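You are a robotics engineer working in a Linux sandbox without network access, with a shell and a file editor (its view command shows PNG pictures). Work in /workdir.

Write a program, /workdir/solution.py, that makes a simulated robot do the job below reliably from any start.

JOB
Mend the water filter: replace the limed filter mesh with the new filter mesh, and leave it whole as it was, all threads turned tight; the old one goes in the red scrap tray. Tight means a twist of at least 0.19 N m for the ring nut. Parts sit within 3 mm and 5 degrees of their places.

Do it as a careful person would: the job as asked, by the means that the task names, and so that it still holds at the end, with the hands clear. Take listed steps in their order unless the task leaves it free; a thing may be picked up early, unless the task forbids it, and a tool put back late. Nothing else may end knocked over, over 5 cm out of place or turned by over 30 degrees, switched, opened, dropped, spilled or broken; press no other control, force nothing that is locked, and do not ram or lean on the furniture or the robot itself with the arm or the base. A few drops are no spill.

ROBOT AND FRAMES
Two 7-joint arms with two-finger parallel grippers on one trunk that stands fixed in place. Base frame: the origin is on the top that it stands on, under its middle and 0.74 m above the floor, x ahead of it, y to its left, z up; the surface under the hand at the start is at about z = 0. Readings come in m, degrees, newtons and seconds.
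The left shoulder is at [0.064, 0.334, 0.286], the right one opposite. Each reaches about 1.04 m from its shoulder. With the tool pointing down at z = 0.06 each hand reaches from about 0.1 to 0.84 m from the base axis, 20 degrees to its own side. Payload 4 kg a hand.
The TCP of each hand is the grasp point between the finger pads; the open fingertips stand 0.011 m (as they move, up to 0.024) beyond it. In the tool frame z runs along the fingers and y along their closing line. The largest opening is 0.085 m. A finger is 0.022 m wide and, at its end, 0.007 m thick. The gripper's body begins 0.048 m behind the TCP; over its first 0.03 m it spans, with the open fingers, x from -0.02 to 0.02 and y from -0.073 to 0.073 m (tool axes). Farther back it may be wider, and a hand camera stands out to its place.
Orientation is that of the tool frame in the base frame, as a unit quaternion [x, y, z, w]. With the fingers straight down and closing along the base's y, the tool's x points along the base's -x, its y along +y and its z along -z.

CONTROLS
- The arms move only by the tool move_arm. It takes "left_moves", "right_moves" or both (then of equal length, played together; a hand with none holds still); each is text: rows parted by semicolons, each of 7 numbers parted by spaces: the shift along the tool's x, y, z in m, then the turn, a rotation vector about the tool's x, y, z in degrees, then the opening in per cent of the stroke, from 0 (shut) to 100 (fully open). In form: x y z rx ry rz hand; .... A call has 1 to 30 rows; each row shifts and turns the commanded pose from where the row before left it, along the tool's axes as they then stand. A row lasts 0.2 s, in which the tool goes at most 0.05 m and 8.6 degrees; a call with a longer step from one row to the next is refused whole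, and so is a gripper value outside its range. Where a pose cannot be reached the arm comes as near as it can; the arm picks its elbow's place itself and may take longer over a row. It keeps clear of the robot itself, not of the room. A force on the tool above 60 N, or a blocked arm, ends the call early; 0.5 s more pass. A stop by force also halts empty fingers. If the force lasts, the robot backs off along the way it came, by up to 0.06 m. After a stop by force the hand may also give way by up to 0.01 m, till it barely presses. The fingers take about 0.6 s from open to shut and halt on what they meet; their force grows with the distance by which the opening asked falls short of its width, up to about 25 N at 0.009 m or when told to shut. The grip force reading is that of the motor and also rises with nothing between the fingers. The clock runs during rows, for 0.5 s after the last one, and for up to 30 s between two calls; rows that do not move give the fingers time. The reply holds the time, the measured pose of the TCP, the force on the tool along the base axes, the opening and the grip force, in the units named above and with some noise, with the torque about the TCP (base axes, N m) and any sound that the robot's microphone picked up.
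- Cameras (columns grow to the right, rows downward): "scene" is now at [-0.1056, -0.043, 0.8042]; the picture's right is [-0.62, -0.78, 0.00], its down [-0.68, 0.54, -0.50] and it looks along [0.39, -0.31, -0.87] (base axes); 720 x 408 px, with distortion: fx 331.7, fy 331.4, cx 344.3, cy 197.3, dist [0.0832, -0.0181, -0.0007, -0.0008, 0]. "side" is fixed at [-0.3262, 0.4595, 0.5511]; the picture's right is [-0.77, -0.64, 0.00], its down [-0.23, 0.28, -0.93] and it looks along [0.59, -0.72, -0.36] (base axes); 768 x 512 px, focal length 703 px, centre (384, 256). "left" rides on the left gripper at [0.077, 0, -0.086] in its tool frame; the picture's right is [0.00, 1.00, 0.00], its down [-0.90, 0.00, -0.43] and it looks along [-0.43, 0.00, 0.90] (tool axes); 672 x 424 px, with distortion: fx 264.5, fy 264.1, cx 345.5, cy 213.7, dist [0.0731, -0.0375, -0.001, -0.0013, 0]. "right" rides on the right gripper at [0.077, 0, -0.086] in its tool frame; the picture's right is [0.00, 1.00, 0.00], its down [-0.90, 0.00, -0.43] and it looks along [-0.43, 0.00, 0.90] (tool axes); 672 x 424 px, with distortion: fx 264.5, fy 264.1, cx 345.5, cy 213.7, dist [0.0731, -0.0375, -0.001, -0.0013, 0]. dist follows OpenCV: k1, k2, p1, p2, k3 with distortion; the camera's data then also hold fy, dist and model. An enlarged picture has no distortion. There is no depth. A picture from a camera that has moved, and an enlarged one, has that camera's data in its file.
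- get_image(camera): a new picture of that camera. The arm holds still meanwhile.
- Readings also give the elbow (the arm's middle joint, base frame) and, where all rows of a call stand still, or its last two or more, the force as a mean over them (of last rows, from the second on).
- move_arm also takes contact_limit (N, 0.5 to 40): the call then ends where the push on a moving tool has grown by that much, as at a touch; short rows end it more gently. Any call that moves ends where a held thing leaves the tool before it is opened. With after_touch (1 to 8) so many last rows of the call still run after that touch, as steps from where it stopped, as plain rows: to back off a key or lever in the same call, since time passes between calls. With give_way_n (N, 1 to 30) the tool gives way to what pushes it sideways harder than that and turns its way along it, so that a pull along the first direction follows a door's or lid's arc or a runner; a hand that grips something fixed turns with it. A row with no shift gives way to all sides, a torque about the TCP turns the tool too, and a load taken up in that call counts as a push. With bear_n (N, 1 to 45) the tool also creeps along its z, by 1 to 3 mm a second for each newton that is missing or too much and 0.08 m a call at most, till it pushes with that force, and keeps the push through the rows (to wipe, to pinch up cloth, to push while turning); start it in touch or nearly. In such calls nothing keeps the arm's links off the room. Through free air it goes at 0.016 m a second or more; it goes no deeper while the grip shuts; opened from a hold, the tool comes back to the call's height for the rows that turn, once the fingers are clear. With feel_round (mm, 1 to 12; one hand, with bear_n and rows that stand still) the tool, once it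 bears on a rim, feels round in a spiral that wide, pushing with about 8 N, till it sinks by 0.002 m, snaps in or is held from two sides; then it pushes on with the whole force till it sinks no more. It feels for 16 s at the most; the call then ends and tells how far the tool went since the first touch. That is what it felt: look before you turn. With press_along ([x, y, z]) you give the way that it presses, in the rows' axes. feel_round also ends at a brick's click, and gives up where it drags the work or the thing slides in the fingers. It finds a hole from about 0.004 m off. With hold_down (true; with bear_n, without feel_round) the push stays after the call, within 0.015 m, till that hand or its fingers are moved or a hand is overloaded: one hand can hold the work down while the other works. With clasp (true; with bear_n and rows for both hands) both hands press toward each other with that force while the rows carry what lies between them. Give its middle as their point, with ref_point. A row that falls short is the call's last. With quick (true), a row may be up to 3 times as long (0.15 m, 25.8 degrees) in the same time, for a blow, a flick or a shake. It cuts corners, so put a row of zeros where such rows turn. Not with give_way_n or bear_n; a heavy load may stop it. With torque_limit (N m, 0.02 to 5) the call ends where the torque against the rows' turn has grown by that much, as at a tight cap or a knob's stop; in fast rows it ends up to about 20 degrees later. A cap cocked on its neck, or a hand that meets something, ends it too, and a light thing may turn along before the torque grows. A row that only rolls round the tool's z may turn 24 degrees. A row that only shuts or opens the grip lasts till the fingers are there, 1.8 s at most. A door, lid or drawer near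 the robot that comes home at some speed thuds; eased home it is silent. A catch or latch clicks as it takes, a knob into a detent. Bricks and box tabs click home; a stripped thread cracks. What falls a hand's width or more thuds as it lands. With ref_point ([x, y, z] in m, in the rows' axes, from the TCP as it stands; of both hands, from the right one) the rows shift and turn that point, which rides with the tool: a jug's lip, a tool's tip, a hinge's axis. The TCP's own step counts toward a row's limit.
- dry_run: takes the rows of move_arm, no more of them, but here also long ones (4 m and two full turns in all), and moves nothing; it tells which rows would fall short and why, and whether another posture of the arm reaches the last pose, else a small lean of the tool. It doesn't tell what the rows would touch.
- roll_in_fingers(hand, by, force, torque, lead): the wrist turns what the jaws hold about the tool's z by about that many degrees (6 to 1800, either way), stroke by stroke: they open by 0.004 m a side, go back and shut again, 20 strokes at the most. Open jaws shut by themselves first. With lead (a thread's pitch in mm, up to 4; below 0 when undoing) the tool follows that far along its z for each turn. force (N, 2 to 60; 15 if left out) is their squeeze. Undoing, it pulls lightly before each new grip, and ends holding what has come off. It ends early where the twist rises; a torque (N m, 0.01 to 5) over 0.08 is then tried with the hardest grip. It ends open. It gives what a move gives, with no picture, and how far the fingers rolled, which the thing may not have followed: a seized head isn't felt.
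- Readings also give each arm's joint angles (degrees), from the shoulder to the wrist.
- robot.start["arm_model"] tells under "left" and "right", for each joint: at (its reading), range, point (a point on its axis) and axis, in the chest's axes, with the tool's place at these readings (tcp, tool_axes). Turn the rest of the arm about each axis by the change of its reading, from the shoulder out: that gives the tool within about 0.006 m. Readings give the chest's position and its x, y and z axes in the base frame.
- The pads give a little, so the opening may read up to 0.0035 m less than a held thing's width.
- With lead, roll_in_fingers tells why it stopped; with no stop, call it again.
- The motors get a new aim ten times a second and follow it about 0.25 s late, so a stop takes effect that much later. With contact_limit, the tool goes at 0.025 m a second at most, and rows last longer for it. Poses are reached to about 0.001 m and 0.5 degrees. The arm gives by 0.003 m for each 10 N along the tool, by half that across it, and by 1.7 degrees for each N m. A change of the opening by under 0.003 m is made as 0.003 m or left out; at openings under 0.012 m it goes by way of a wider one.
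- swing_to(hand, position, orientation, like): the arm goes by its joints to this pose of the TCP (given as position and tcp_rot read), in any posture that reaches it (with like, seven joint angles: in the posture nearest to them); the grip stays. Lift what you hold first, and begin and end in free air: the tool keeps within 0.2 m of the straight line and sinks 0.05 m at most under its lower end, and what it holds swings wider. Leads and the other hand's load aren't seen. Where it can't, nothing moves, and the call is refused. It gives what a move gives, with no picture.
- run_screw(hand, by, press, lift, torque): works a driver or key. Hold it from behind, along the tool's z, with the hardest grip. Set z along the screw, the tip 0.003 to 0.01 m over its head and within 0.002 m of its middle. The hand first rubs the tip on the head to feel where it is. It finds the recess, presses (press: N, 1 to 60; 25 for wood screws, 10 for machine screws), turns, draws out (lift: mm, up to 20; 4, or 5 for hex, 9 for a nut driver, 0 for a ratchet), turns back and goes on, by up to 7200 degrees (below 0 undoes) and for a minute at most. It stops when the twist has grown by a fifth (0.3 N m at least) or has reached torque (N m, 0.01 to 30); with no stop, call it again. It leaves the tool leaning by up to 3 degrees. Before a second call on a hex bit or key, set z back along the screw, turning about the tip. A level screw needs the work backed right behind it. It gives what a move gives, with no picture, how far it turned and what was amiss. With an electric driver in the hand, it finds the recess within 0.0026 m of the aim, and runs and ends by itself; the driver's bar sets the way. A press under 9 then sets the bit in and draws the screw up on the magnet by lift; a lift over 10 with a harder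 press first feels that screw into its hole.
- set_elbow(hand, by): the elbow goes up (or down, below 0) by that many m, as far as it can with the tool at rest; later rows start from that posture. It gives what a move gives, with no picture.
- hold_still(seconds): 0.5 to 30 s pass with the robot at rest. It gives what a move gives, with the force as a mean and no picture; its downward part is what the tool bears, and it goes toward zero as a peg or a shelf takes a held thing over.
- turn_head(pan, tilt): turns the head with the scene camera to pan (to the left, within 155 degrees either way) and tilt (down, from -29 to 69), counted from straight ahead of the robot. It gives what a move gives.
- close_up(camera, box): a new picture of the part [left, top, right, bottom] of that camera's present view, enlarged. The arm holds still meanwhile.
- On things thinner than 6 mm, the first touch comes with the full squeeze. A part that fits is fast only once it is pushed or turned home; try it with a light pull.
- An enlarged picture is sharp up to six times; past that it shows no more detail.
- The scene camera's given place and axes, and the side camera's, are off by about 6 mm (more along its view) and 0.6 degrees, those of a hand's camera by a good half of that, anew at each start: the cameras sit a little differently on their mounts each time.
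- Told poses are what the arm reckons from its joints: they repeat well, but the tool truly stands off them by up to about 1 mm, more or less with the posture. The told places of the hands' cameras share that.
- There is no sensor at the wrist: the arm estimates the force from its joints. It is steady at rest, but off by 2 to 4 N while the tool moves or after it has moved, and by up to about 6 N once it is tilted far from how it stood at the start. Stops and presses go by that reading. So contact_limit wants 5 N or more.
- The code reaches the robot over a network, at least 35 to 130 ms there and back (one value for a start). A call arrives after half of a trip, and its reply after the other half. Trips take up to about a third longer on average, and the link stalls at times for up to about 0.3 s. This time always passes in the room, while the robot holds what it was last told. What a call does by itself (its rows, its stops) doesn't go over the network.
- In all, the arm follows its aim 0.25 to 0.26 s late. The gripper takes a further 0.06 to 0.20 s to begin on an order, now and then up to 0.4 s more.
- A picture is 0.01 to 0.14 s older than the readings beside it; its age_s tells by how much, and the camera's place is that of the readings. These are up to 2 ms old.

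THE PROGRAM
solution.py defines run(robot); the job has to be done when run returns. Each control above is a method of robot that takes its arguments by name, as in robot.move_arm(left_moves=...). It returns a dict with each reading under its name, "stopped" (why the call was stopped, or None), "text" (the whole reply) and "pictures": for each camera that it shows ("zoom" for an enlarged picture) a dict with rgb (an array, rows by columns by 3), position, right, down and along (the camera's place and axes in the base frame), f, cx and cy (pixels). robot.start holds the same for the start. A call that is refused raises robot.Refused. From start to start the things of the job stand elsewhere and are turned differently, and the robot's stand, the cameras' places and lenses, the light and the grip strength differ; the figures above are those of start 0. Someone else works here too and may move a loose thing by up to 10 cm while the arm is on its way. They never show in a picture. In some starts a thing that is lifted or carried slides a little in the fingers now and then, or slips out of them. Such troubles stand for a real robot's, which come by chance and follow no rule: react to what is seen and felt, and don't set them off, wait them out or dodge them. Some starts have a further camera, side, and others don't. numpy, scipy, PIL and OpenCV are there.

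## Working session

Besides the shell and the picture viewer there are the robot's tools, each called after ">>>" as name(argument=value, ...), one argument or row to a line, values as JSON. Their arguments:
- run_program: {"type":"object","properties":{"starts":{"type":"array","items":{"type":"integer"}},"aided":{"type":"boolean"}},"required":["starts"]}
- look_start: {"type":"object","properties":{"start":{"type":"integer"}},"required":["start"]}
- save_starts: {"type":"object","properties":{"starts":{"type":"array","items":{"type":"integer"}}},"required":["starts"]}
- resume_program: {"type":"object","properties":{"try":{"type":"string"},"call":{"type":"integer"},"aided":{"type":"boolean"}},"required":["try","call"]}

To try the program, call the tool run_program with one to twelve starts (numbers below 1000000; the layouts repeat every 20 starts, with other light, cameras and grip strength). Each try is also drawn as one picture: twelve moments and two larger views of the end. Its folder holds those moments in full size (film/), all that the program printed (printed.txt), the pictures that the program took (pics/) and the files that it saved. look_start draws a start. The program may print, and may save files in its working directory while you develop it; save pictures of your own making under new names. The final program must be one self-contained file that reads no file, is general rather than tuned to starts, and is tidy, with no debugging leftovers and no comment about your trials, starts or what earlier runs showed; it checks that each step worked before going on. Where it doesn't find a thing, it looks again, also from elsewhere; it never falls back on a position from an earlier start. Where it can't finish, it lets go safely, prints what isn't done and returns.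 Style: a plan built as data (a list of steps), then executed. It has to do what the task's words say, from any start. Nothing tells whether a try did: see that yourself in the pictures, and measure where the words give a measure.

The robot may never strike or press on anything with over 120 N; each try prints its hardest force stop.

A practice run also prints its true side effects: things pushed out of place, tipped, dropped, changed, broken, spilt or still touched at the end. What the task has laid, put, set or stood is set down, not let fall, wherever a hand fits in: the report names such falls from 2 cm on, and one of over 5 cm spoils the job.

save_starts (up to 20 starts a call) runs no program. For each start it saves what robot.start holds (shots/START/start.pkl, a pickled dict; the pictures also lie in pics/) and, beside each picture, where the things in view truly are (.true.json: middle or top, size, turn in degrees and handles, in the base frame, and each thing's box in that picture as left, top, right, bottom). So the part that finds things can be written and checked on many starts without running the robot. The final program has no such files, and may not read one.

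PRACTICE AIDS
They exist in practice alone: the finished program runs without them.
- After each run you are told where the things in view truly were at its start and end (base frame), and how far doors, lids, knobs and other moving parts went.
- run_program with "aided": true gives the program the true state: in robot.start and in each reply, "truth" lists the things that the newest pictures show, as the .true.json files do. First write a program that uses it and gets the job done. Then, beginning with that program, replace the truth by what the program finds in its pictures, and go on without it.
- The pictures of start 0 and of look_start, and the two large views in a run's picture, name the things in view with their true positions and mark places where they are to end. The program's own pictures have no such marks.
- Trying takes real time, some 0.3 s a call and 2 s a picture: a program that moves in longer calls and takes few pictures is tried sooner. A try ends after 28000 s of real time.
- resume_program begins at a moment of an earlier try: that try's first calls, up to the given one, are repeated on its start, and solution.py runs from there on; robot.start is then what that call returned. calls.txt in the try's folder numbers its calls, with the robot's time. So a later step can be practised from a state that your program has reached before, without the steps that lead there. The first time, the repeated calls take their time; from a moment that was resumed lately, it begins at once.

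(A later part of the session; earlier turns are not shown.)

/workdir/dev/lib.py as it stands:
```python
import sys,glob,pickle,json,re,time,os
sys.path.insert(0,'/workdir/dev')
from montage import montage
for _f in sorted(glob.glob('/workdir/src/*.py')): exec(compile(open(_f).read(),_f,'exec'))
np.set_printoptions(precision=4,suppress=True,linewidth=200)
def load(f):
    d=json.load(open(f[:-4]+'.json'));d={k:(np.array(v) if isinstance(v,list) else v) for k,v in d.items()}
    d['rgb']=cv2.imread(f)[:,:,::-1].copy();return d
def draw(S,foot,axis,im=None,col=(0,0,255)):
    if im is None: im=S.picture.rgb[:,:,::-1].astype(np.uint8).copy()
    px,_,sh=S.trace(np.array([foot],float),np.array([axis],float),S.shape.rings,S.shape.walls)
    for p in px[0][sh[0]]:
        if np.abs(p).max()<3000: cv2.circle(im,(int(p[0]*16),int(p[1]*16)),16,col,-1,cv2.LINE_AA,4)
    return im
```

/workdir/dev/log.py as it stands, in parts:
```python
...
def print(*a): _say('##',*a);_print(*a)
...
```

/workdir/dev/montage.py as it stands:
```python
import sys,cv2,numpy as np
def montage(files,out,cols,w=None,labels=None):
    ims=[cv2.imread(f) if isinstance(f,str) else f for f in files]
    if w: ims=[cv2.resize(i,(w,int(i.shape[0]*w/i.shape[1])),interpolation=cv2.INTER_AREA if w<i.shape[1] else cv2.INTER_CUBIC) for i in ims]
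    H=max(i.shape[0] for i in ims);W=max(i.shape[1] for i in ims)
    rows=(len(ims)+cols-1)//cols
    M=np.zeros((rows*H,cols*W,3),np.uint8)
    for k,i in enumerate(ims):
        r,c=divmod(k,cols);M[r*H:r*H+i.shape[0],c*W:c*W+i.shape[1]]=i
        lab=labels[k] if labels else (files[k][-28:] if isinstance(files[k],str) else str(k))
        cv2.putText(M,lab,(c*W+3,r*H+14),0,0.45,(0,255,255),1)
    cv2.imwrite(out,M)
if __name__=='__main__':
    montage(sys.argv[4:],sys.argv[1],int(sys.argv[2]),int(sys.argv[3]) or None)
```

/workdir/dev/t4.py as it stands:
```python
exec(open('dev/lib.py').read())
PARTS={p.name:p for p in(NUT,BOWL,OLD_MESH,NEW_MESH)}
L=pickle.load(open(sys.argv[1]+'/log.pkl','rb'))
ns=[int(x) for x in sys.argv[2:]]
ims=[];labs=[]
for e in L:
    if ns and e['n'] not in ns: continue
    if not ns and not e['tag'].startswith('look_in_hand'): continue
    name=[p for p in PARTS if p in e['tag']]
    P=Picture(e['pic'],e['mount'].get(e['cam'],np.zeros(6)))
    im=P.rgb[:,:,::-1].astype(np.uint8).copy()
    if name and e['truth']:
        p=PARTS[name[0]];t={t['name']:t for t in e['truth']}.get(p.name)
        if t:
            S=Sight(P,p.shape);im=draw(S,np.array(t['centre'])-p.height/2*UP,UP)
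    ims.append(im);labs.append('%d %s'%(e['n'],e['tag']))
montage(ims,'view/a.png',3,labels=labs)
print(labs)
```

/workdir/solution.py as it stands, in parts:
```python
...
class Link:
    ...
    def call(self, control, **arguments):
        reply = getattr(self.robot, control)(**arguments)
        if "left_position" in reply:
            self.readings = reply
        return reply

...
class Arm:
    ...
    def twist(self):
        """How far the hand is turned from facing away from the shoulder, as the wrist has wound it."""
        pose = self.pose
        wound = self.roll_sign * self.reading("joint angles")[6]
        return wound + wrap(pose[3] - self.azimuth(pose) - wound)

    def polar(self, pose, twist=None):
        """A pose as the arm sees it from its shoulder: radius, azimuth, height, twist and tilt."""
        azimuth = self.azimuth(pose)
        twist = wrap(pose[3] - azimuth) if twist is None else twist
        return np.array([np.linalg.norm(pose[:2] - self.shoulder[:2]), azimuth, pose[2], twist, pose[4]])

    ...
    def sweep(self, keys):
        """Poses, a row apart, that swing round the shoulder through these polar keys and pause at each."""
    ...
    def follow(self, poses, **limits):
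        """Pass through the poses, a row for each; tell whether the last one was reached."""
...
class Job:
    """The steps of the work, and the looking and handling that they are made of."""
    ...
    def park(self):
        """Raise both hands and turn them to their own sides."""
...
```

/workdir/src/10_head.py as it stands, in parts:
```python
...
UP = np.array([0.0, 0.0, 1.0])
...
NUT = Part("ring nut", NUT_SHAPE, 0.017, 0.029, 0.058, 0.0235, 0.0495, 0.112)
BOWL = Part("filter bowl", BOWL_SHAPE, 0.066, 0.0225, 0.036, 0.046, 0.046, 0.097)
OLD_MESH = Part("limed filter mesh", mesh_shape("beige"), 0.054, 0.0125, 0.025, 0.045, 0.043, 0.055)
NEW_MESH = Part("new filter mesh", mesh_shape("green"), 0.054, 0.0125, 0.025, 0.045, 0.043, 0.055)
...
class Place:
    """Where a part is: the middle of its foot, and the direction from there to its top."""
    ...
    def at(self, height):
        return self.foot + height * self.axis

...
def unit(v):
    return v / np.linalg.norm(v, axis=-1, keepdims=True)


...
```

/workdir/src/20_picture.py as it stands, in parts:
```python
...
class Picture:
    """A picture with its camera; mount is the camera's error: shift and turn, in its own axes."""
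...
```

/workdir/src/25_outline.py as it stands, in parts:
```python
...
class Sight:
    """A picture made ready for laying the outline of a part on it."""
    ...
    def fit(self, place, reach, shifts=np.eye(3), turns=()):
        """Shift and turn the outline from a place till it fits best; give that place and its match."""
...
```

View /workdir/view/a.png

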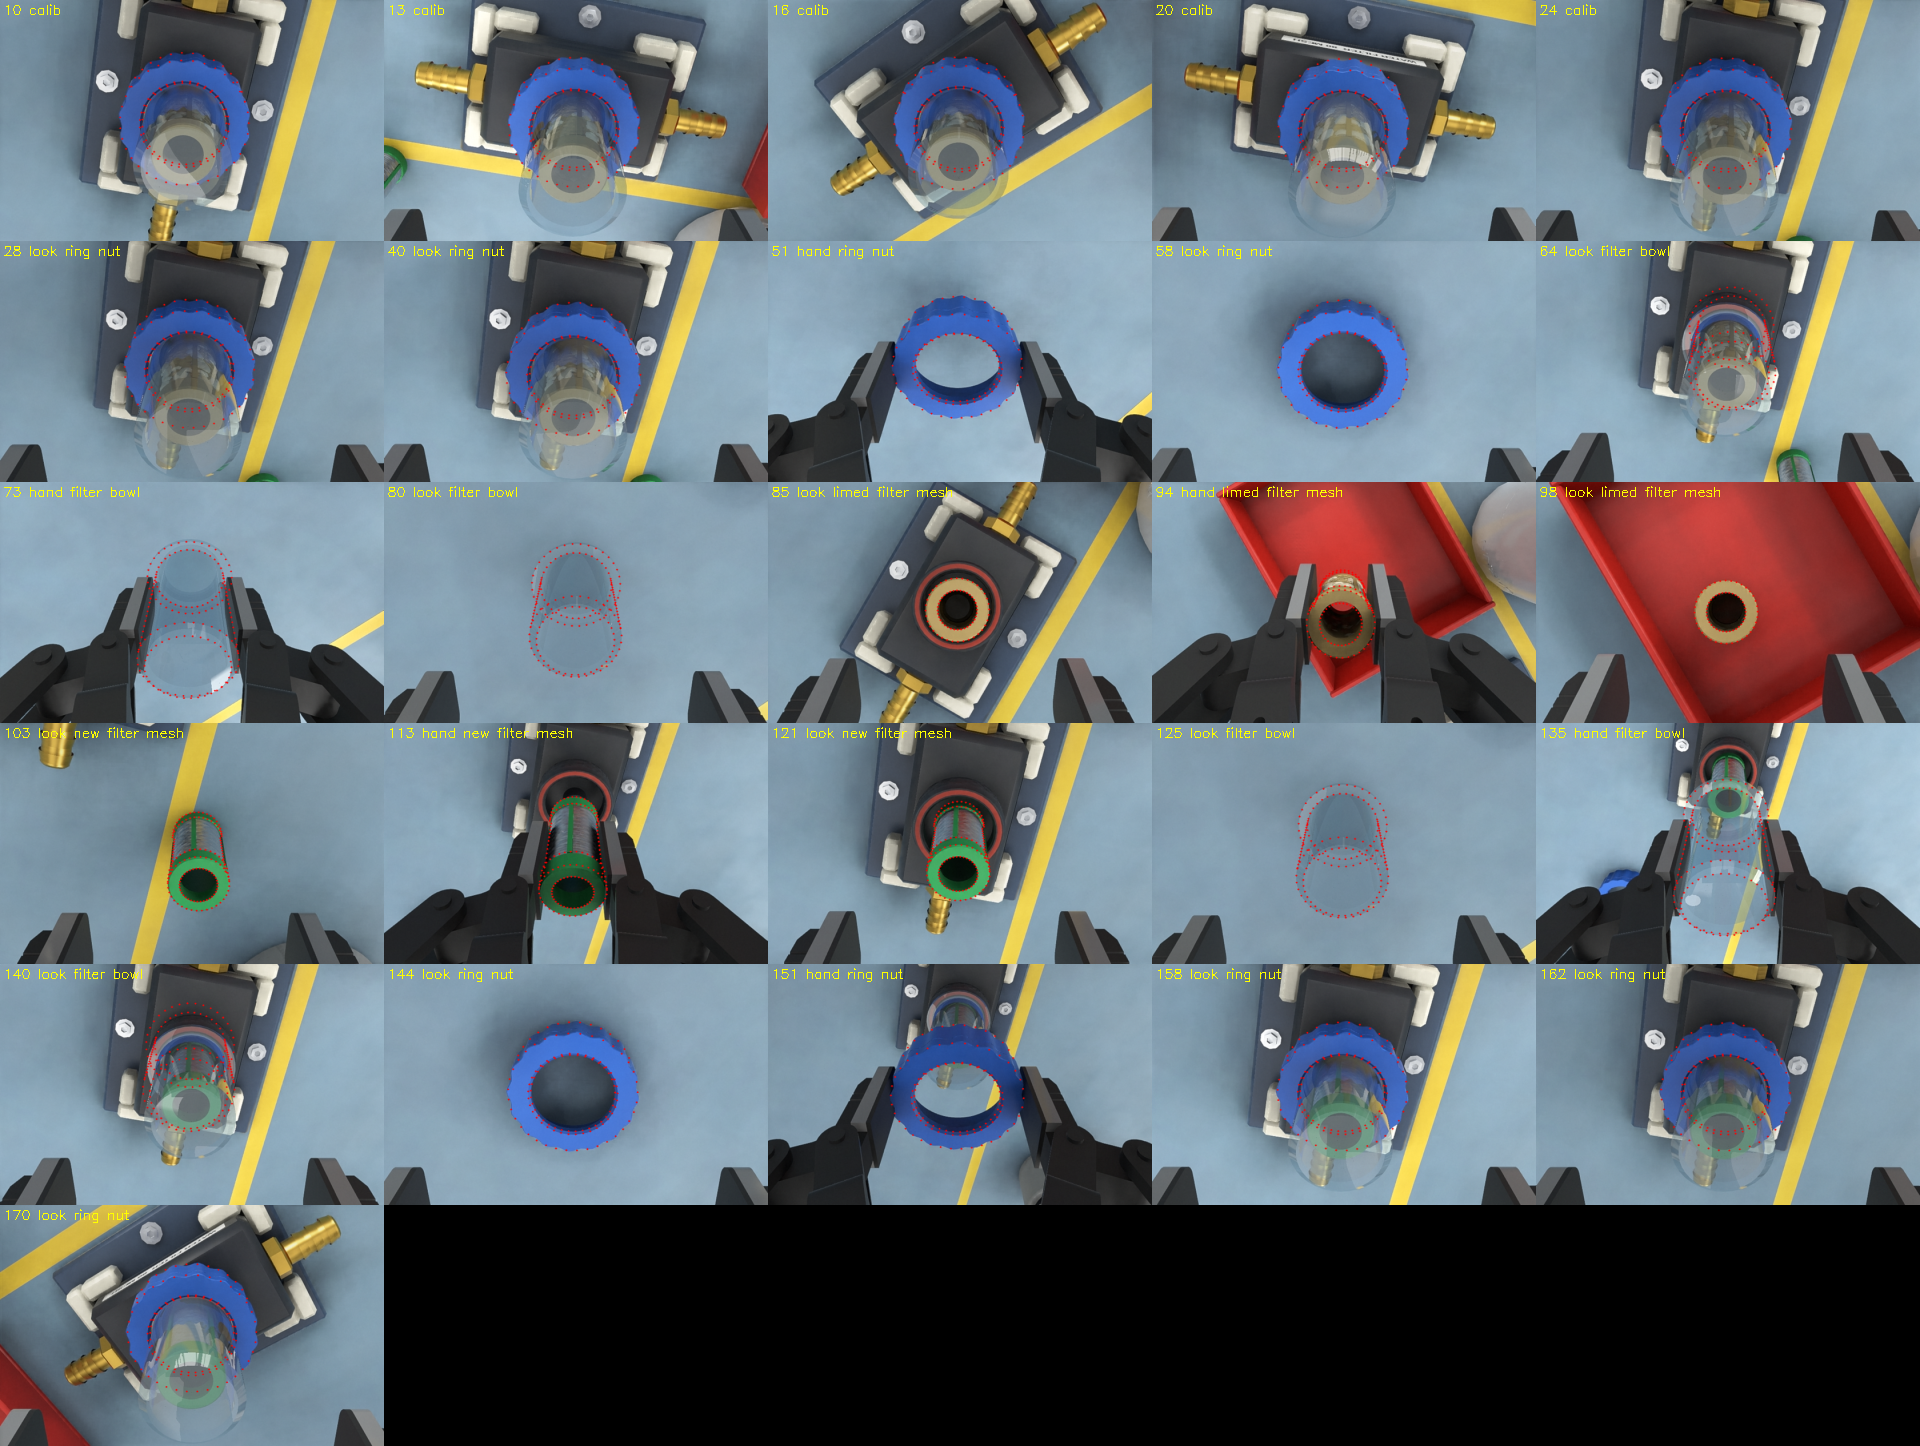

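```bash
cd /workdir && python3 dev/t4.py runs/014_start10 40 45 84 121 125 144 147 154 169
```

```text
['40 look_in_hand ring nut', '45 look_in_hand ring nut', '84 look_in_hand limed filter mesh', '121 look_in_hand new filter mesh', '125 look_in_hand new filter mesh', '144 look_in_hand new filter mesh', '147 look_in_hand new filter mesh', '154 look_in_hand new filter mesh', '169 look_in_hand new filter mesh']
```

View /workdir/view/a.png

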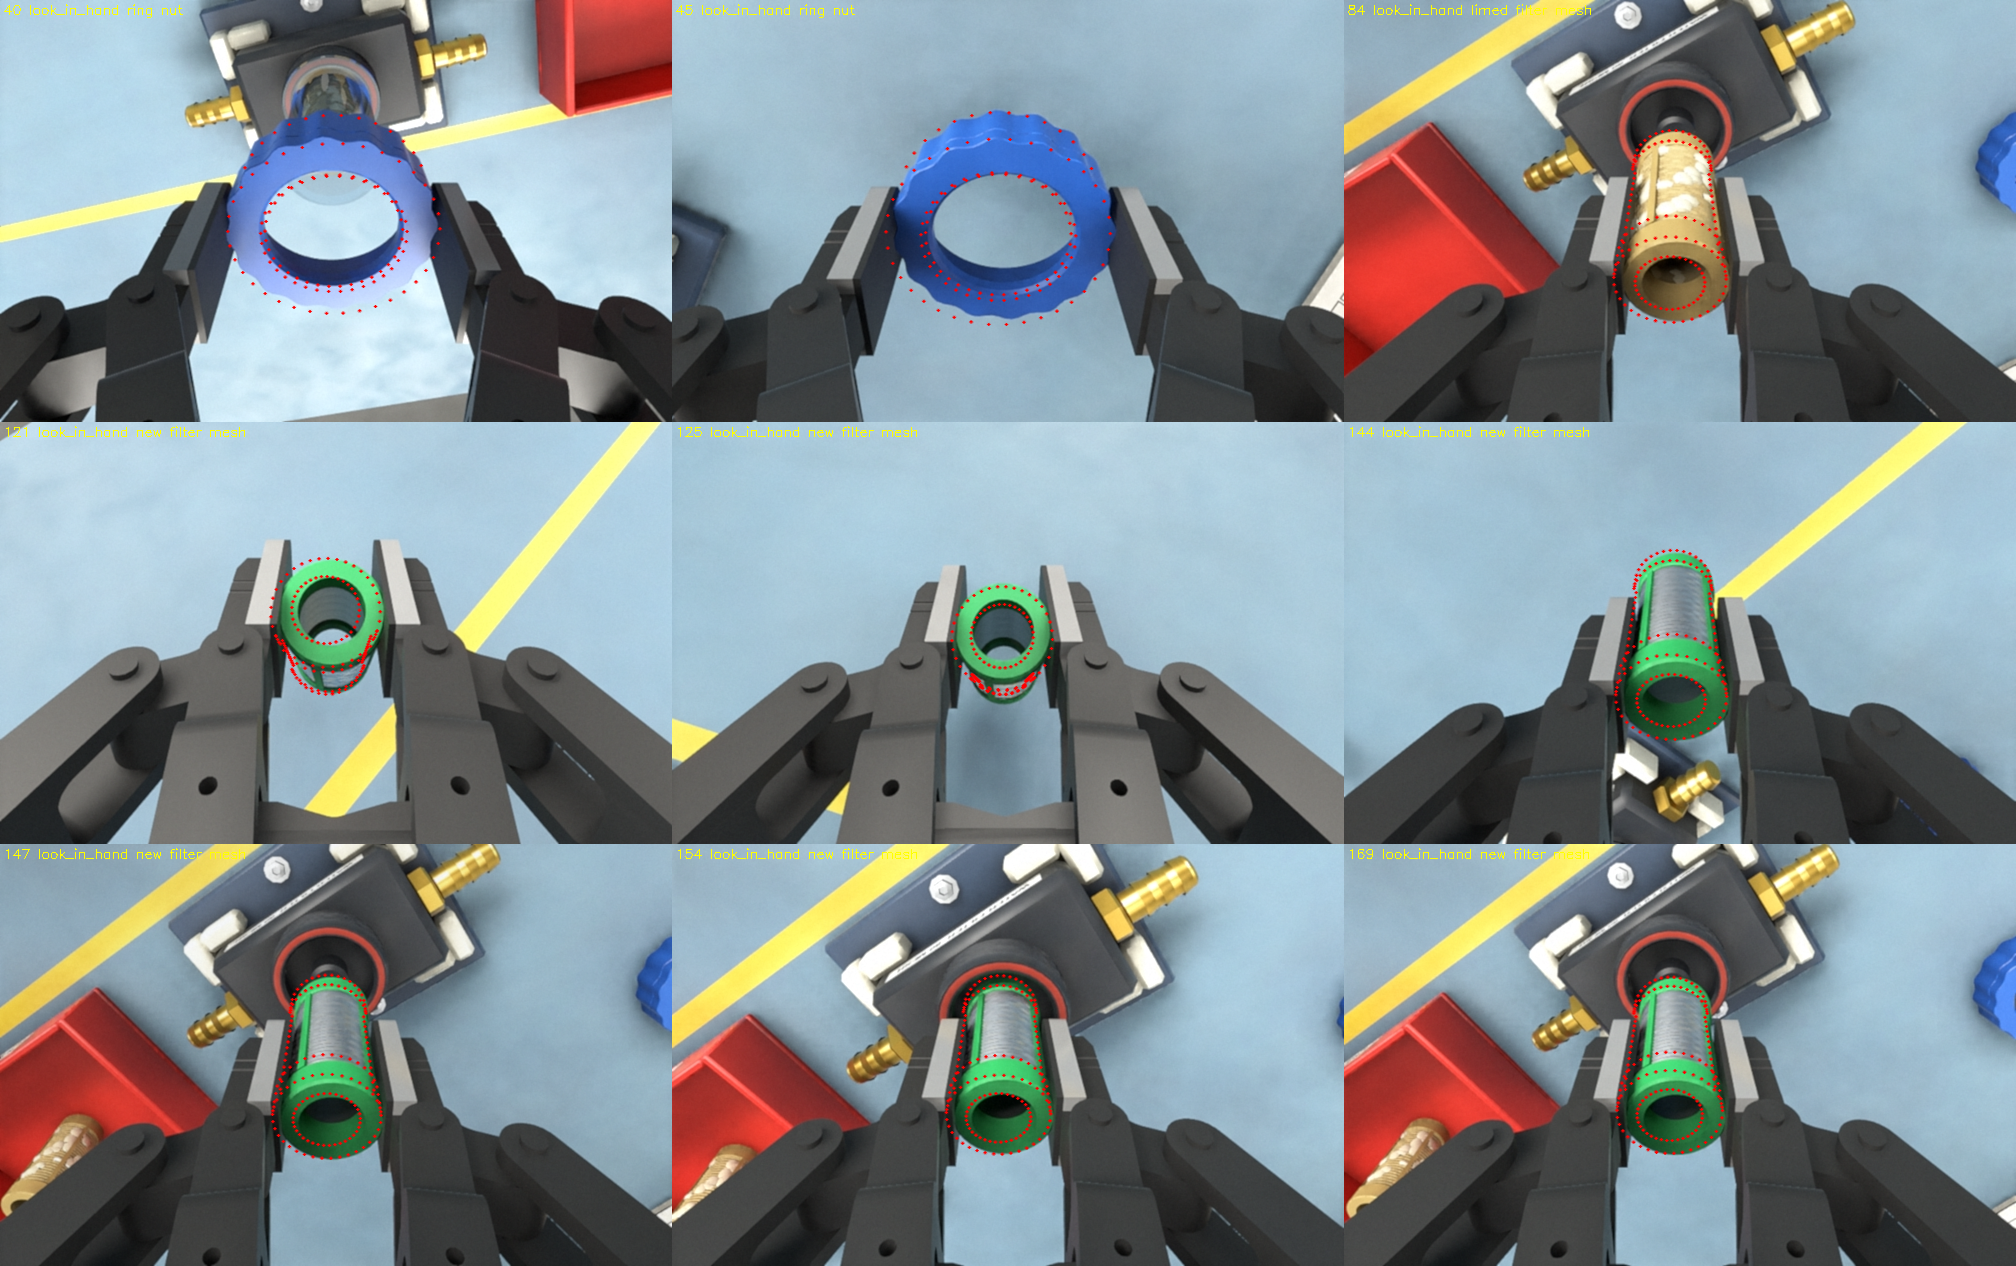

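```bash
cd /workdir && cat > dev/t5.py <<'EOF'
exec(open('dev/lib.py').read())
np.set_printoptions(precision=1)
PARTS={p.name:p for p in(NUT,BOWL,OLD_MESH,NEW_MESH)}
for run in sys.argv[1:]:
  L=pickle.load(open(run+'/log.pkl','rb'));print(run)
  for e in L:
    if not e['tag'].startswith('look_in_hand'): continue
    name=[p for p in PARTS if p in e['tag']]
    P=Picture(e['pic'],e['mount'].get(e['cam'],np.zeros(6)))
    p=PARTS[name[0]];t={t['name']:t for t in e['truth']}.get(p.name)
    S=Sight(P,p.shape);c=np.array(t['centre'])
    y=np.array(e['pic']['right']);
    # tool y from level part of right
    y=unit(y*(1,1,0));x=np.cross(UP,y)
    pl,m=S.fit(Place(c-p.height/2*UP,UP),.002,turns=(y,))
    d=pl.at(p.height/2)-c
    print(e['n'],p.name,'err x,y,z',np.array([d@x,d@y,d[2]])*1e3,'foot',np.array([(pl.foot-c)@x])*1e3,'tilt %.1f'%np.degrees(pl.axis@x),t['tilt'],'m %.2f'%m)
EOF
python3 dev/t5.py runs/014_start10 runs/014_start1
```

```text
runs/014_start10
40 ring nut err x,y,z [-0.  -0.6 -2.4] foot [-0.1] tilt 0.2 0 m 0.55
45 ring nut err x,y,z [-0.4  1.5 -1.9] foot [-0.] tilt -2.6 2 m 0.75
63 filter bowl err x,y,z [-1.   1.2 -1.4] foot [-0.5] tilt -1.0 1 m 0.47
66 filter bowl err x,y,z [-1.7  0.8 -1.8] foot [-1.5] tilt -0.3 0 m 0.53
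84 limed filter mesh err x,y,z [-1.6  1.4 -2.1] foot [-1.2] tilt -0.9 0 m 0.58
88 limed filter mesh err x,y,z [-1.3  0.7 -1.5] foot [-1.9] tilt 1.2 2 m 0.69
121 new filter mesh err x,y,z [ 0.9  1.4 -3.3] foot [1.1] tilt -0.4 1 m 0.78
125 new filter mesh err x,y,z [-0.5  0.2 -3.9] foot [-3.2] tilt 5.8 6 m 0.82
144 new filter mesh err x,y,z [-2.1  1.1 -1.8] foot [-1.9] tilt -0.4 0 m 0.74
147 new filter mesh err x,y,z [-1.9  1.1 -1.9] foot [-1.2] tilt -1.5 1 m 0.73
154 new filter mesh err x,y,z [-1.7  1.2 -2. ] foot [-1.3] tilt -0.8 0 m 0.73
158 new filter mesh err x,y,z [-1.4  1.6 -1.6] foot [0.5] tilt -4.1 3 m 0.74
165 new filter mesh err x,y,z [-1.8  0.8 -1.6] foot [-0.4] tilt -2.9 2 m 0.73
169 new filter mesh err x,y,z [-1.9  1.5 -2. ] foot [-0.7] tilt -2.5 2 m 0.73
187 filter bowl err x,y,z [-1.1  1.  -1. ] foot [-1.1] tilt -0.1 0 m 0.55
190 filter bowl err x,y,z [-1.1  1.8 -1.6] foot [-0.9] tilt -0.4 0 m 0.50
207 ring nut err x,y,z [-0.2  1.6 -1.2] foot [-0.1] tilt -0.7 0 m 0.73
210 ring nut err x,y,z [-1.   1.6 -1. ] foot [-0.5] tilt -3.0 2 m 0.69
runs/014_start1
39 ring nut err x,y,z [-0.7  0.2 -1. ] foot [-0.5] tilt -1.2 1 m 0.74
44 ring nut err x,y,z [-0.5  0.1 -1.8] foot [-0.3] tilt -1.0 1 m 0.75
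60 filter bowl err x,y,z [-1.1  0.8 -1.3] foot [-0.7] tilt -0.7 0 m 0.57
63 filter bowl err x,y,z [-1.1  0.2 -1.1] foot [-1.1] tilt -0.0 0 m 0.68
81 limed filter mesh err x,y,z [-0.8  0.4 -2. ] foot [-0.5] tilt -0.6 0 m 0.75
85 limed filter mesh err x,y,z [-1.1  1.  -1.9] foot [-1.1] tilt -0.1 1 m 0.72
101 new filter mesh err x,y,z [-1.7  0.2 -2.4] foot [-1.6] tilt -0.3 0 m 0.79
104 new filter mesh err x,y,z [-1.9  0.6 -2. ] foot [-1.6] tilt -0.6 0 m 0.79
124 filter bowl err x,y,z [-0.6  0.4 -2. ] foot [-0.4] tilt -0.3 0 m 0.63
127 filter bowl err x,y,z [-1.6  0.8 -1.8] foot [-1.5] tilt -0.2 0 m 0.56
144 ring nut err x,y,z [-0.7 -0.1 -1.3] foot [-0.6] tilt -0.5 0 m 0.77
147 ring nut err x,y,z [-1.   0.6 -1.4] foot [-1.] tilt -0.3 0 m 0.74
```

```bash
cd /workdir && sed -i "s|'m %.2f'%m)|'m %.2f'%m,'ytool %.1f truth %.1f'%(1e3*(pl.at(p.height/2)-e['pic']['position'])@e['pic']['right'],1e3*(c-e['pic']['position'])@e['pic']['right']))|" dev/t5.py && python3 dev/t5.py runs/014_start10 runs/014_start1 | awk '{print $1,$2,$3,$4,$(NF-3),$(NF-2),$(NF-1),$NF}'
```

```text
awk: cmd. line:1: (FILENAME=- FNR=1) fatal: attempt to access field -2
```

```bash
cd /workdir && python3 dev/t5.py runs/014_start10 runs/014_start1 | sed 's/err.*m 0/m 0/'
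```

```text
runs/014_start10
40 ring nut m 0.55 ytool -0.0 truth 0.6
45 ring nut m 0.75 ytool -0.0 truth -1.6
63 filter bowl m 0.47 ytool 0.0 truth -1.2
66 filter bowl m 0.53 ytool 0.0 truth -0.8
84 limed filter mesh m 0.58 ytool -0.0 truth -1.4
88 limed filter mesh m 0.69 ytool -0.1 truth -0.8
121 new filter mesh m 0.78 ytool -0.2 truth -1.6
125 new filter mesh m 0.82 ytool -0.1 truth -0.3
144 new filter mesh m 0.74 ytool -0.0 truth -1.1
147 new filter mesh m 0.73 ytool -0.1 truth -1.2
154 new filter mesh m 0.73 ytool -0.1 truth -1.3
158 new filter mesh m 0.74 ytool -0.0 truth -1.6
165 new filter mesh m 0.73 ytool -0.1 truth -0.9
169 new filter mesh m 0.73 ytool -0.1 truth -1.6
187 filter bowl m 0.55 ytool -0.1 truth -1.1
190 filter bowl m 0.50 ytool -0.2 truth -2.0
207 ring nut m 0.73 ytool -0.1 truth -1.7
210 ring nut m 0.69 ytool -0.1 truth -1.6
runs/014_start1
39 ring nut m 0.74 ytool 0.1 truth -0.1
44 ring nut m 0.75 ytool 0.2 truth 0.1
60 filter bowl m 0.57 ytool 0.2 truth -0.6
63 filter bowl m 0.68 ytool 0.1 truth -0.1
81 limed filter mesh m 0.75 ytool 0.3 truth -0.1
85 limed filter mesh m 0.72 ytool 0.3 truth -0.8
101 new filter mesh m 0.79 ytool 0.3 truth 0.1
104 new filter mesh m 0.79 ytool 0.2 truth -0.4
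124 filter bowl m 0.63 ytool 0.2 truth -0.1
127 filter bowl m 0.56 ytool 0.3 truth -0.5
144 ring nut m 0.77 ytool 0.2 truth 0.3
147 ring nut m 0.74 ytool 0.2 truth -0.4
```

```bash
cd /workdir && sed -n 140,150p runs/014_start10/calls.txt | cut -c1-400; python3 - <<'EOF'
import pickle,numpy as np
L=pickle.load(open('runs/014_start10/log.pkl','rb'))
e=[e for e in L if e['n']==144][0]
print({k:v for k,v in e['pic'].items() if k!='rgb'},e['mount'])
EOF
cat runs/014_start10/pics/000_right.json
```

```text
140 315.2 s move_arm
141 319.5 s move_arm
142 320.9 s move_arm
143 323.1 s move_arm
144 323.1 s close_up
145 324.8 s dry_run
146 327.6 s move_arm
147 327.6 s close_up
148 330.3 s move_arm
149 331.3 s move_arm
150 332.2 s move_arm
{'position': array([0.5594, 0.2377, 0.1809]), 'right': array([ 0.706 , -0.7082, -0.0064]), 'down': array([-0.637 , -0.6389,  0.4314]), 'along': array([-0.3097, -0.3005, -0.9022]), 'f': 446.7, 'cx': 331.7, 'cy': 133.7, 'age_s': 0.054} {'right': array([-0.00052655,  0.0016233 ,  0.00158615, -0.00216503,  0.00304261,
        0.00198114]), 'left': array([0., 0., 0., 0., 0., 0.])}
{"position": [0.2887, -0.0933, 0.4213], "right": [-0.0004, 1.0, -0.0003], "down": [0.9025, 0.0005, 0.4307], "along": [0.4307, -0.0002, -0.9025], "f": 264.5, "cx": 345.5, "cy": 213.7, "fy": 264.1, "dist": [0.0731, -0.0375, -0.001, -0.0013, 0], "model": "radial", "age_s": 0.037}
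```

```bash
cd /workdir && cat > dev/t6.py <<'EOF'
exec(open('dev/lib.py').read())
np.set_printoptions(precision=1)
PARTS={p.name:p for p in(NUT,BOWL,OLD_MESH,NEW_MESH)}
for run in sys.argv[1:]:
  L=pickle.load(open(run+'/log.pkl','rb'));print(run)
  for e in L:
    if not e['tag'].startswith('look_in_hand'): continue
    name=[p for p in PARTS if p in e['tag']]
    P=Picture(e['pic'],e['mount'].get(e['cam'],np.zeros(6)))
    p=PARTS[name[0]];t={t['name']:t for t in e['truth']}.get(p.name)
    S=Sight(P,p.shape);c=np.array(t['centre']);d=e['pic']
    y=np.array(d['right']);z=.9025*np.array(d['along'])-.4307*np.array(d['down']);x=np.cross(y,z)
    tcp=np.array(d['position'])-.077*x+.086*z
    A=np.column_stack([x,y,z])
    out=[]
    for reach,sh in((.001,(x,z)),(.002,(x,z)),(.002,(x,y,z))):
        pl,m=S.fit(Place(tcp+p.grip*UP*-1,UP),reach,shifts=sh,turns=(y,))
        out.append('%s m %.2f'%((pl.foot-tcp)@A*1e3,m))
    print(e['n'],p.name,'truth',(c-p.height/2*UP-tcp)@A*1e3,*out)
EOF
python3 dev/t6.py runs/014_start10 runs/014_start1
```

```text
runs/014_start10
40 ring nut truth [-0.5  0.6 25. ] [-0.7  0.  27.5] m 0.55 [-0.7  0.  27.5] m 0.55 [-0.6 -0.  27.4] m 0.55
45 ring nut truth [ 0.1 -1.6 24.8] [ 0.1 -0.  26.7] m 0.75 [ 0.  -0.  26.7] m 0.75 [ 0.  -0.  26.7] m 0.75
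63 filter bowl truth [ 2.9 -1.1 44. ] [ 2.4  0.1 45.4] m 0.47 [ 2.4  0.1 45.4] m 0.47 [ 2.4  0.1 45.4] m 0.47
66 filter bowl truth [ 2.8 -0.8 43.9] [ 1.4  0.  45.7] m 0.53 [ 1.4  0.  45.7] m 0.53 [ 1.4  0.  45.7] m 0.53
84 limed filter mesh truth [ 2.6 -1.3 44. ] [ 1.4  0.2 46.1] m 0.57 [ 1.4  0.2 46.1] m 0.57 [ 1.4  0.1 46.1] m 0.58
88 limed filter mesh truth [ 3.6 -0.8 44. ] [ 1.7  0.  45.7] m 0.68 [ 1.7  0.  45.7] m 0.68 [ 1.8 -0.1 45.6] m 0.69
121 new filter mesh truth [-36.5  -1.6  27.5] [-38.2   0.   29.5] m 0.75 [-38.2   0.   29.5] m 0.75 [-38.6  -0.2  30.3] m 0.78
125 new filter mesh truth [-33.7  -0.3  29.6] [-39.    0.1  29.7] m 0.80 [-38.6   0.1  29.5] m 0.80 [-38.7  -0.1  29.7] m 0.82
144 new filter mesh truth [ 2.1 -1.  45. ] [ 0.2  0.3 46.8] m 0.73 [ 0.1  0.3 46.8] m 0.73 [ 0.2  0.1 46.8] m 0.74
147 new filter mesh truth [ 2.3 -1.2 44.4] [ 1.   0.1 46.3] m 0.72 [ 1.   0.1 46.3] m 0.72 [ 1.1 -0.  46.2] m 0.73
154 new filter mesh truth [ 2.1 -1.2 44.7] [ 0.9  0.2 46.5] m 0.72 [ 1.   0.2 46.5] m 0.72 [ 0.9 -0.  46.7] m 0.73
158 new filter mesh truth [ 0.5 -1.6 45. ] [ 1.   0.  46.3] m 0.73 [ 1.1  0.  46.3] m 0.73 [ 1.  -0.  46.5] m 0.74
165 new filter mesh truth [ 1.5 -0.8 44.8] [ 1.   0.1 46.4] m 0.71 [ 1.   0.1 46.4] m 0.71 [ 1.  -0.  46.4] m 0.73
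169 new filter mesh truth [ 1.7 -1.7 44.4] [ 0.9 -0.1 46.4] m 0.73 [ 0.9 -0.1 46.4] m 0.73 [ 0.9 -0.2 46.4] m 0.73
187 filter bowl truth [ 2.2 -1.1 46. ] [ 1.1  0.  47. ] m 0.55 [ 1.1  0.  47. ] m 0.55 [ 1.2 -0.1 46.9] m 0.55
190 filter bowl truth [ 2.4 -2.  45.5] [ 1.6 -0.  47.1] m 0.49 [ 1.6 -0.  47.1] m 0.49 [ 1.6 -0.2 47.1] m 0.51
207 ring nut truth [ 0.5 -1.6 24.1] [ 0.3  0.1 25.5] m 0.72 [ 0.2  0.1 25.5] m 0.72 [ 0.4 -0.  25.3] m 0.73
210 ring nut truth [ 1.  -1.6 24.2] [ 0.5 -0.  25.1] m 0.69 [ 0.5 -0.  25.1] m 0.69 [ 0.5 -0.1 25.2] m 0.69
runs/014_start1
39 ring nut truth [-0.1 -0.1 25.1] [-0.5  0.1 26.1] m 0.74 [-0.6  0.1 26.1] m 0.74 [-0.6  0.1 26.1] m 0.75
44 ring nut truth [-0.7  0.1 24.9] [-1.   0.1 26.5] m 0.74 [-1.   0.1 26.6] m 0.74 [-1.1  0.2 26.7] m 0.75
60 filter bowl truth [ 0.4 -0.5 45. ] [-0.4  0.1 46.3] m 0.55 [-0.4  0.1 46.3] m 0.55 [-0.3  0.3 46.3] m 0.57
63 filter bowl truth [ 0.6 -0.1 45.1] [-0.4  0.  46.2] m 0.68 [-0.4  0.  46.2] m 0.68 [-0.4  0.1 46.2] m 0.68
81 limed filter mesh truth [ 1.6 -0.  43.3] [ 1.2  0.1 45.2] m 0.72 [ 1.2  0.1 45.3] m 0.72 [ 1.1  0.4 45.3] m 0.75
85 limed filter mesh truth [ 2.2 -0.7 43.3] [ 1.3  0.1 44.9] m 0.69 [ 1.3  0.1 44.9] m 0.69 [ 1.2  0.3 45.2] m 0.72
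101 new filter mesh truth [ 0.   0.2 45.4] [-1.2  0.1 47.4] m 0.76 [-1.2  0.1 47.4] m 0.76 [-1.5  0.3 47.7] m 0.79
104 new filter mesh truth [ 0.9 -0.4 45.3] [-0.6  0.  47.1] m 0.77 [-0.6  0.  47. ] m 0.77 [-0.7  0.2 47.3] m 0.79
124 filter bowl truth [ 0.3 -0.2 46.2] [-0.1 -0.1 48.1] m 0.59 [-0.1 -0.1 48.1] m 0.59 [-0.1  0.1 48.2] m 0.63
127 filter bowl truth [ 1.5 -0.6 46.4] [ 0.1 -0.  48. ] m 0.51 [ 0.1 -0.  48. ] m 0.51 [-0.   0.2 48.2] m 0.56
144 ring nut truth [ 1.1  0.3 23.7] [ 0.6 -0.  24.9] m 0.74 [ 0.6 -0.  24.9] m 0.74 [ 0.5  0.2 25. ] m 0.77
147 ring nut truth [ 1.6 -0.4 23.5] [ 0.8  0.1 24.7] m 0.73 [ 0.8  0.1 24.7] m 0.73 [ 0.7  0.3 24.8] m 0.74
```

```bash
cd /workdir && python3 - <<'EOF'
import pickle,numpy as np
from scipy.spatial.transform import Rotation as R
np.set_printoptions(precision=2,suppress=True)
for s in (0,1,4,10,12):
    S=pickle.load(open(f'shots/{s}/start.pkl','rb'))
    for side in('left','right'):
        A=R.from_quat(S[side+'_tcp_rot']).as_matrix();p=S['pictures'][side]
        print(s,side,A.T@(p['position']-np.array(S[side+'_position']))*1e3,A.T@p['right']*100,A.T@p['along']*100,S[side+'_tcp_rot'])
EOF
grep -n "def follow" -A18 src/30_arm.py | head -5
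```

```text
0 left [ 77.13   0.03 -86.65] [ -0.06 100.    -0.36] [-42.99   0.3   90.29] [0.0, 1.0, -0.001, 0.001]
0 right [ 77.9  -0.8 -86.4] [ -0.04 100.    -0.22] [-42.97   0.18  90.3 ] [0.0, 1.0, 0.0, 0.0]
1 left [ 76.9    0.77 -86.4 ] [ -0.01 100.    -0.07] [-43.13   0.06  90.23] [0.001, 1.0, -0.001, 0.0]
1 right [ 78.13   0.5  -85.96] [ -0.05 100.     0.02] [-43.02  -0.04  90.28] [0.0, 1.0, 0.0, 0.001]
4 left [ 76.6  -0.1 -86.1] [  0.03 100.    -0.1 ] [-43.04   0.1   90.26] [0.0, 1.0, 0.0, 0.0]
4 right [ 76.33   0.95 -86.05] [  0.12 100.    -0.11] [-43.     0.15  90.28] [0.001, 1.0, 0.0, 0.001]
10 left [ 77.03  -0.39 -86.45] [  0.08 100.    -0.1 ] [-42.96   0.12  90.31] [-0.001, 1.0, -0.002, 0.001]
10 right [ 76.43  -1.3  -86.15] [  0.04 100.     0.03] [-42.89  -0.02  90.34] [0.0, 1.0, 0.0, 0.001]
12 left [ 76.9   0.1 -86.5] [  0.11 100.    -0.08] [-43.08   0.12  90.24] [0.0, 1.0, 0.0, 0.0]
12 right [ 77.8    0.36 -86.5 ] [  0.03 100.    -0.01] [-43.07   0.02  90.25] [-0.001, 1.0, 0.0, 0.0]
189:    def follow(self, poses, **limits):
190-        """Pass through the poses, a row for each; tell whether the last one was reached."""
191-        for piece in np.array_split(poses, -(-len(poses) // 30)):
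192-            reply = self.link.call("move_arm", **self.moves(self.rows(piece)), **limits)
193-            miss = self.position - piece[-1, :3]
```

```bash
cd /workdir && cat > dev/exp1.py <<'EOF'

def run(robot):
    np.set_printoptions(precision=2,suppress=True,linewidth=200)
    job=Job(robot);job.park()
    arm=job.arms[0]
    def show(tag):
        p0,A0=arm.position,arm.axes
        d=job.link.call('get_image',camera='right')['pictures']['right']
        job.link.call('hold_still',seconds=0.5)
        p1,A1=arm.position,arm.axes
        y=np.array(d['right']);z=.9025*np.array(d['along'])-.4307*np.array(d['down']);x=np.cross(y,z)
        tcp=np.array(d['position'])-.077*x+.086*z
        print(tag,'pos',p0*1e3,'drift',(p1-p0)*1e3,'dev base',(tcp-p1)*1e3,'tool',A1.T@(tcp-p1)*1e3,'rot',Rotation.from_matrix(A1.T@np.column_stack([x,y,z])).as_rotvec(degrees=True))
    show('park');show('again')
    for key in([.36,0,.36,90,0],[.36,0,.36,-90,0],[.5,20,.36,0,0],[.5,20,.25,0,0],[.5,20,.25,0,30],[.36,0,.36,0,0]):
        arm.follow(arm.sweep([arm.polar(arm.pose,arm.twist()),np.array(key,float)]));show(key)
EOF
cat src/*.py dev/exp1.py > solution.py
```

```text
(no output)
```

>>> run_program(
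  starts=[10],
  aided=true,
)

```text
start 10: the program ran to its end; ended at 45 s after 26 calls; force stops 0; side effects: none; picture: runs/015_start10/film.png
truly, at the start (base frame, m): new filter mesh middle [0.881, 0.177, 0.027], turned -64.0 degrees; filter bowl middle [0.35, 0.085, 0.079], turned 180.0 degrees; ring nut middle [0.35, 0.085, 0.052], turned 180.0 degrees; limed filter mesh middle [0.35, 0.085, 0.07], turned 180.0 degrees; red scrap tray top [0.16, 0.07, 0.004], turned -180.0 degrees; filter head middle [0.35, 0.085, 0.032], turned 180.0 degrees; leaflet middle [0.595, -0.253, 0.133], turned -164.0 degrees; scrap tray middle [0.16, 0.07, 0.018], turned -180.0 degrees
truly, at the end (base frame, m): new filter mesh middle [0.881, 0.177, 0.027], turned -64.0 degrees; filter bowl middle [0.35, 0.085, 0.079], turned 180.0 degrees; ring nut middle [0.35, 0.085, 0.052], turned 180.0 degrees; limed filter mesh middle [0.35, 0.085, 0.07], turned 180.0 degrees; red scrap tray top [0.16, 0.07, 0.004], turned -180.0 degrees; leaflet middle [0.595, -0.253, 0.133], turned -164.0 degrees; filter head middle [0.35, 0.085, 0.032], turned 180.0 degrees
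park pos [ 420.1 -329.8  359.6] drift [0. 0. 0.] dev base [-0.16 -1.51  0.23] tool [-0.16  1.51 -0.23] rot [-0.07  0.01 -0.02]
again pos [ 420.1 -329.8  359.6] drift [0. 0. 0.] dev base [-0.16 -1.52  0.23] tool [-0.16  1.51 -0.23] rot [-0.07  0.01 -0.02]
[0.36, 0, 0.36, 90, 0] pos [ 420.  -329.9  359.8] drift [ 0.   0.1 -0.1] dev base [ 0.18 -1.79  0.48] tool [-1.79  0.18 -0.47] rot [ 0.06 -0.05  0.01]
[0.36, 0, 0.36, -90, 0] pos [ 420.1 -329.8  359.5] drift [ 0.1  0.  -0.1] dev base [-0.02 -1.11  0.39] tool [ 1.11  0.03 -0.39] rot [-0.03  0.08  0.07]
[0.5, 20, 0.36, 0, 0] pos [ 529.6 -158.6  359.9] drift [-0.1 -0.1  0. ] dev base [ 0.11 -1.38  0.01] tool [-0.38  1.33 -0.01] rot [-0.08 -0.07 -0.11]
[0.5, 20, 0.25, 0, 0] pos [ 529.  -158.6  249.8] drift [0.1 0.  0. ] dev base [ 0.2  -1.53  0.27] tool [-0.35  1.51 -0.28] rot [-0.04 -0.04 -0.05]
[0.5, 20, 0.25, 0, 30] pos [ 528.6 -158.5  249.7] drift [ 0.2  0.1 -0.1] dev base [ 0.09 -1.42  0.24] tool [-0.23  1.37 -0.41] rot [ 0.05  0.07 -0.09]
[0.36, 0, 0.36, 0, 0] pos [ 419.8 -329.   360.5] drift [ 0.1  0.2 -0.2] dev base [-0.08 -1.82  0.55] tool [-0.09  1.82 -0.55] rot [-0.04  0.04 -0.04]
```

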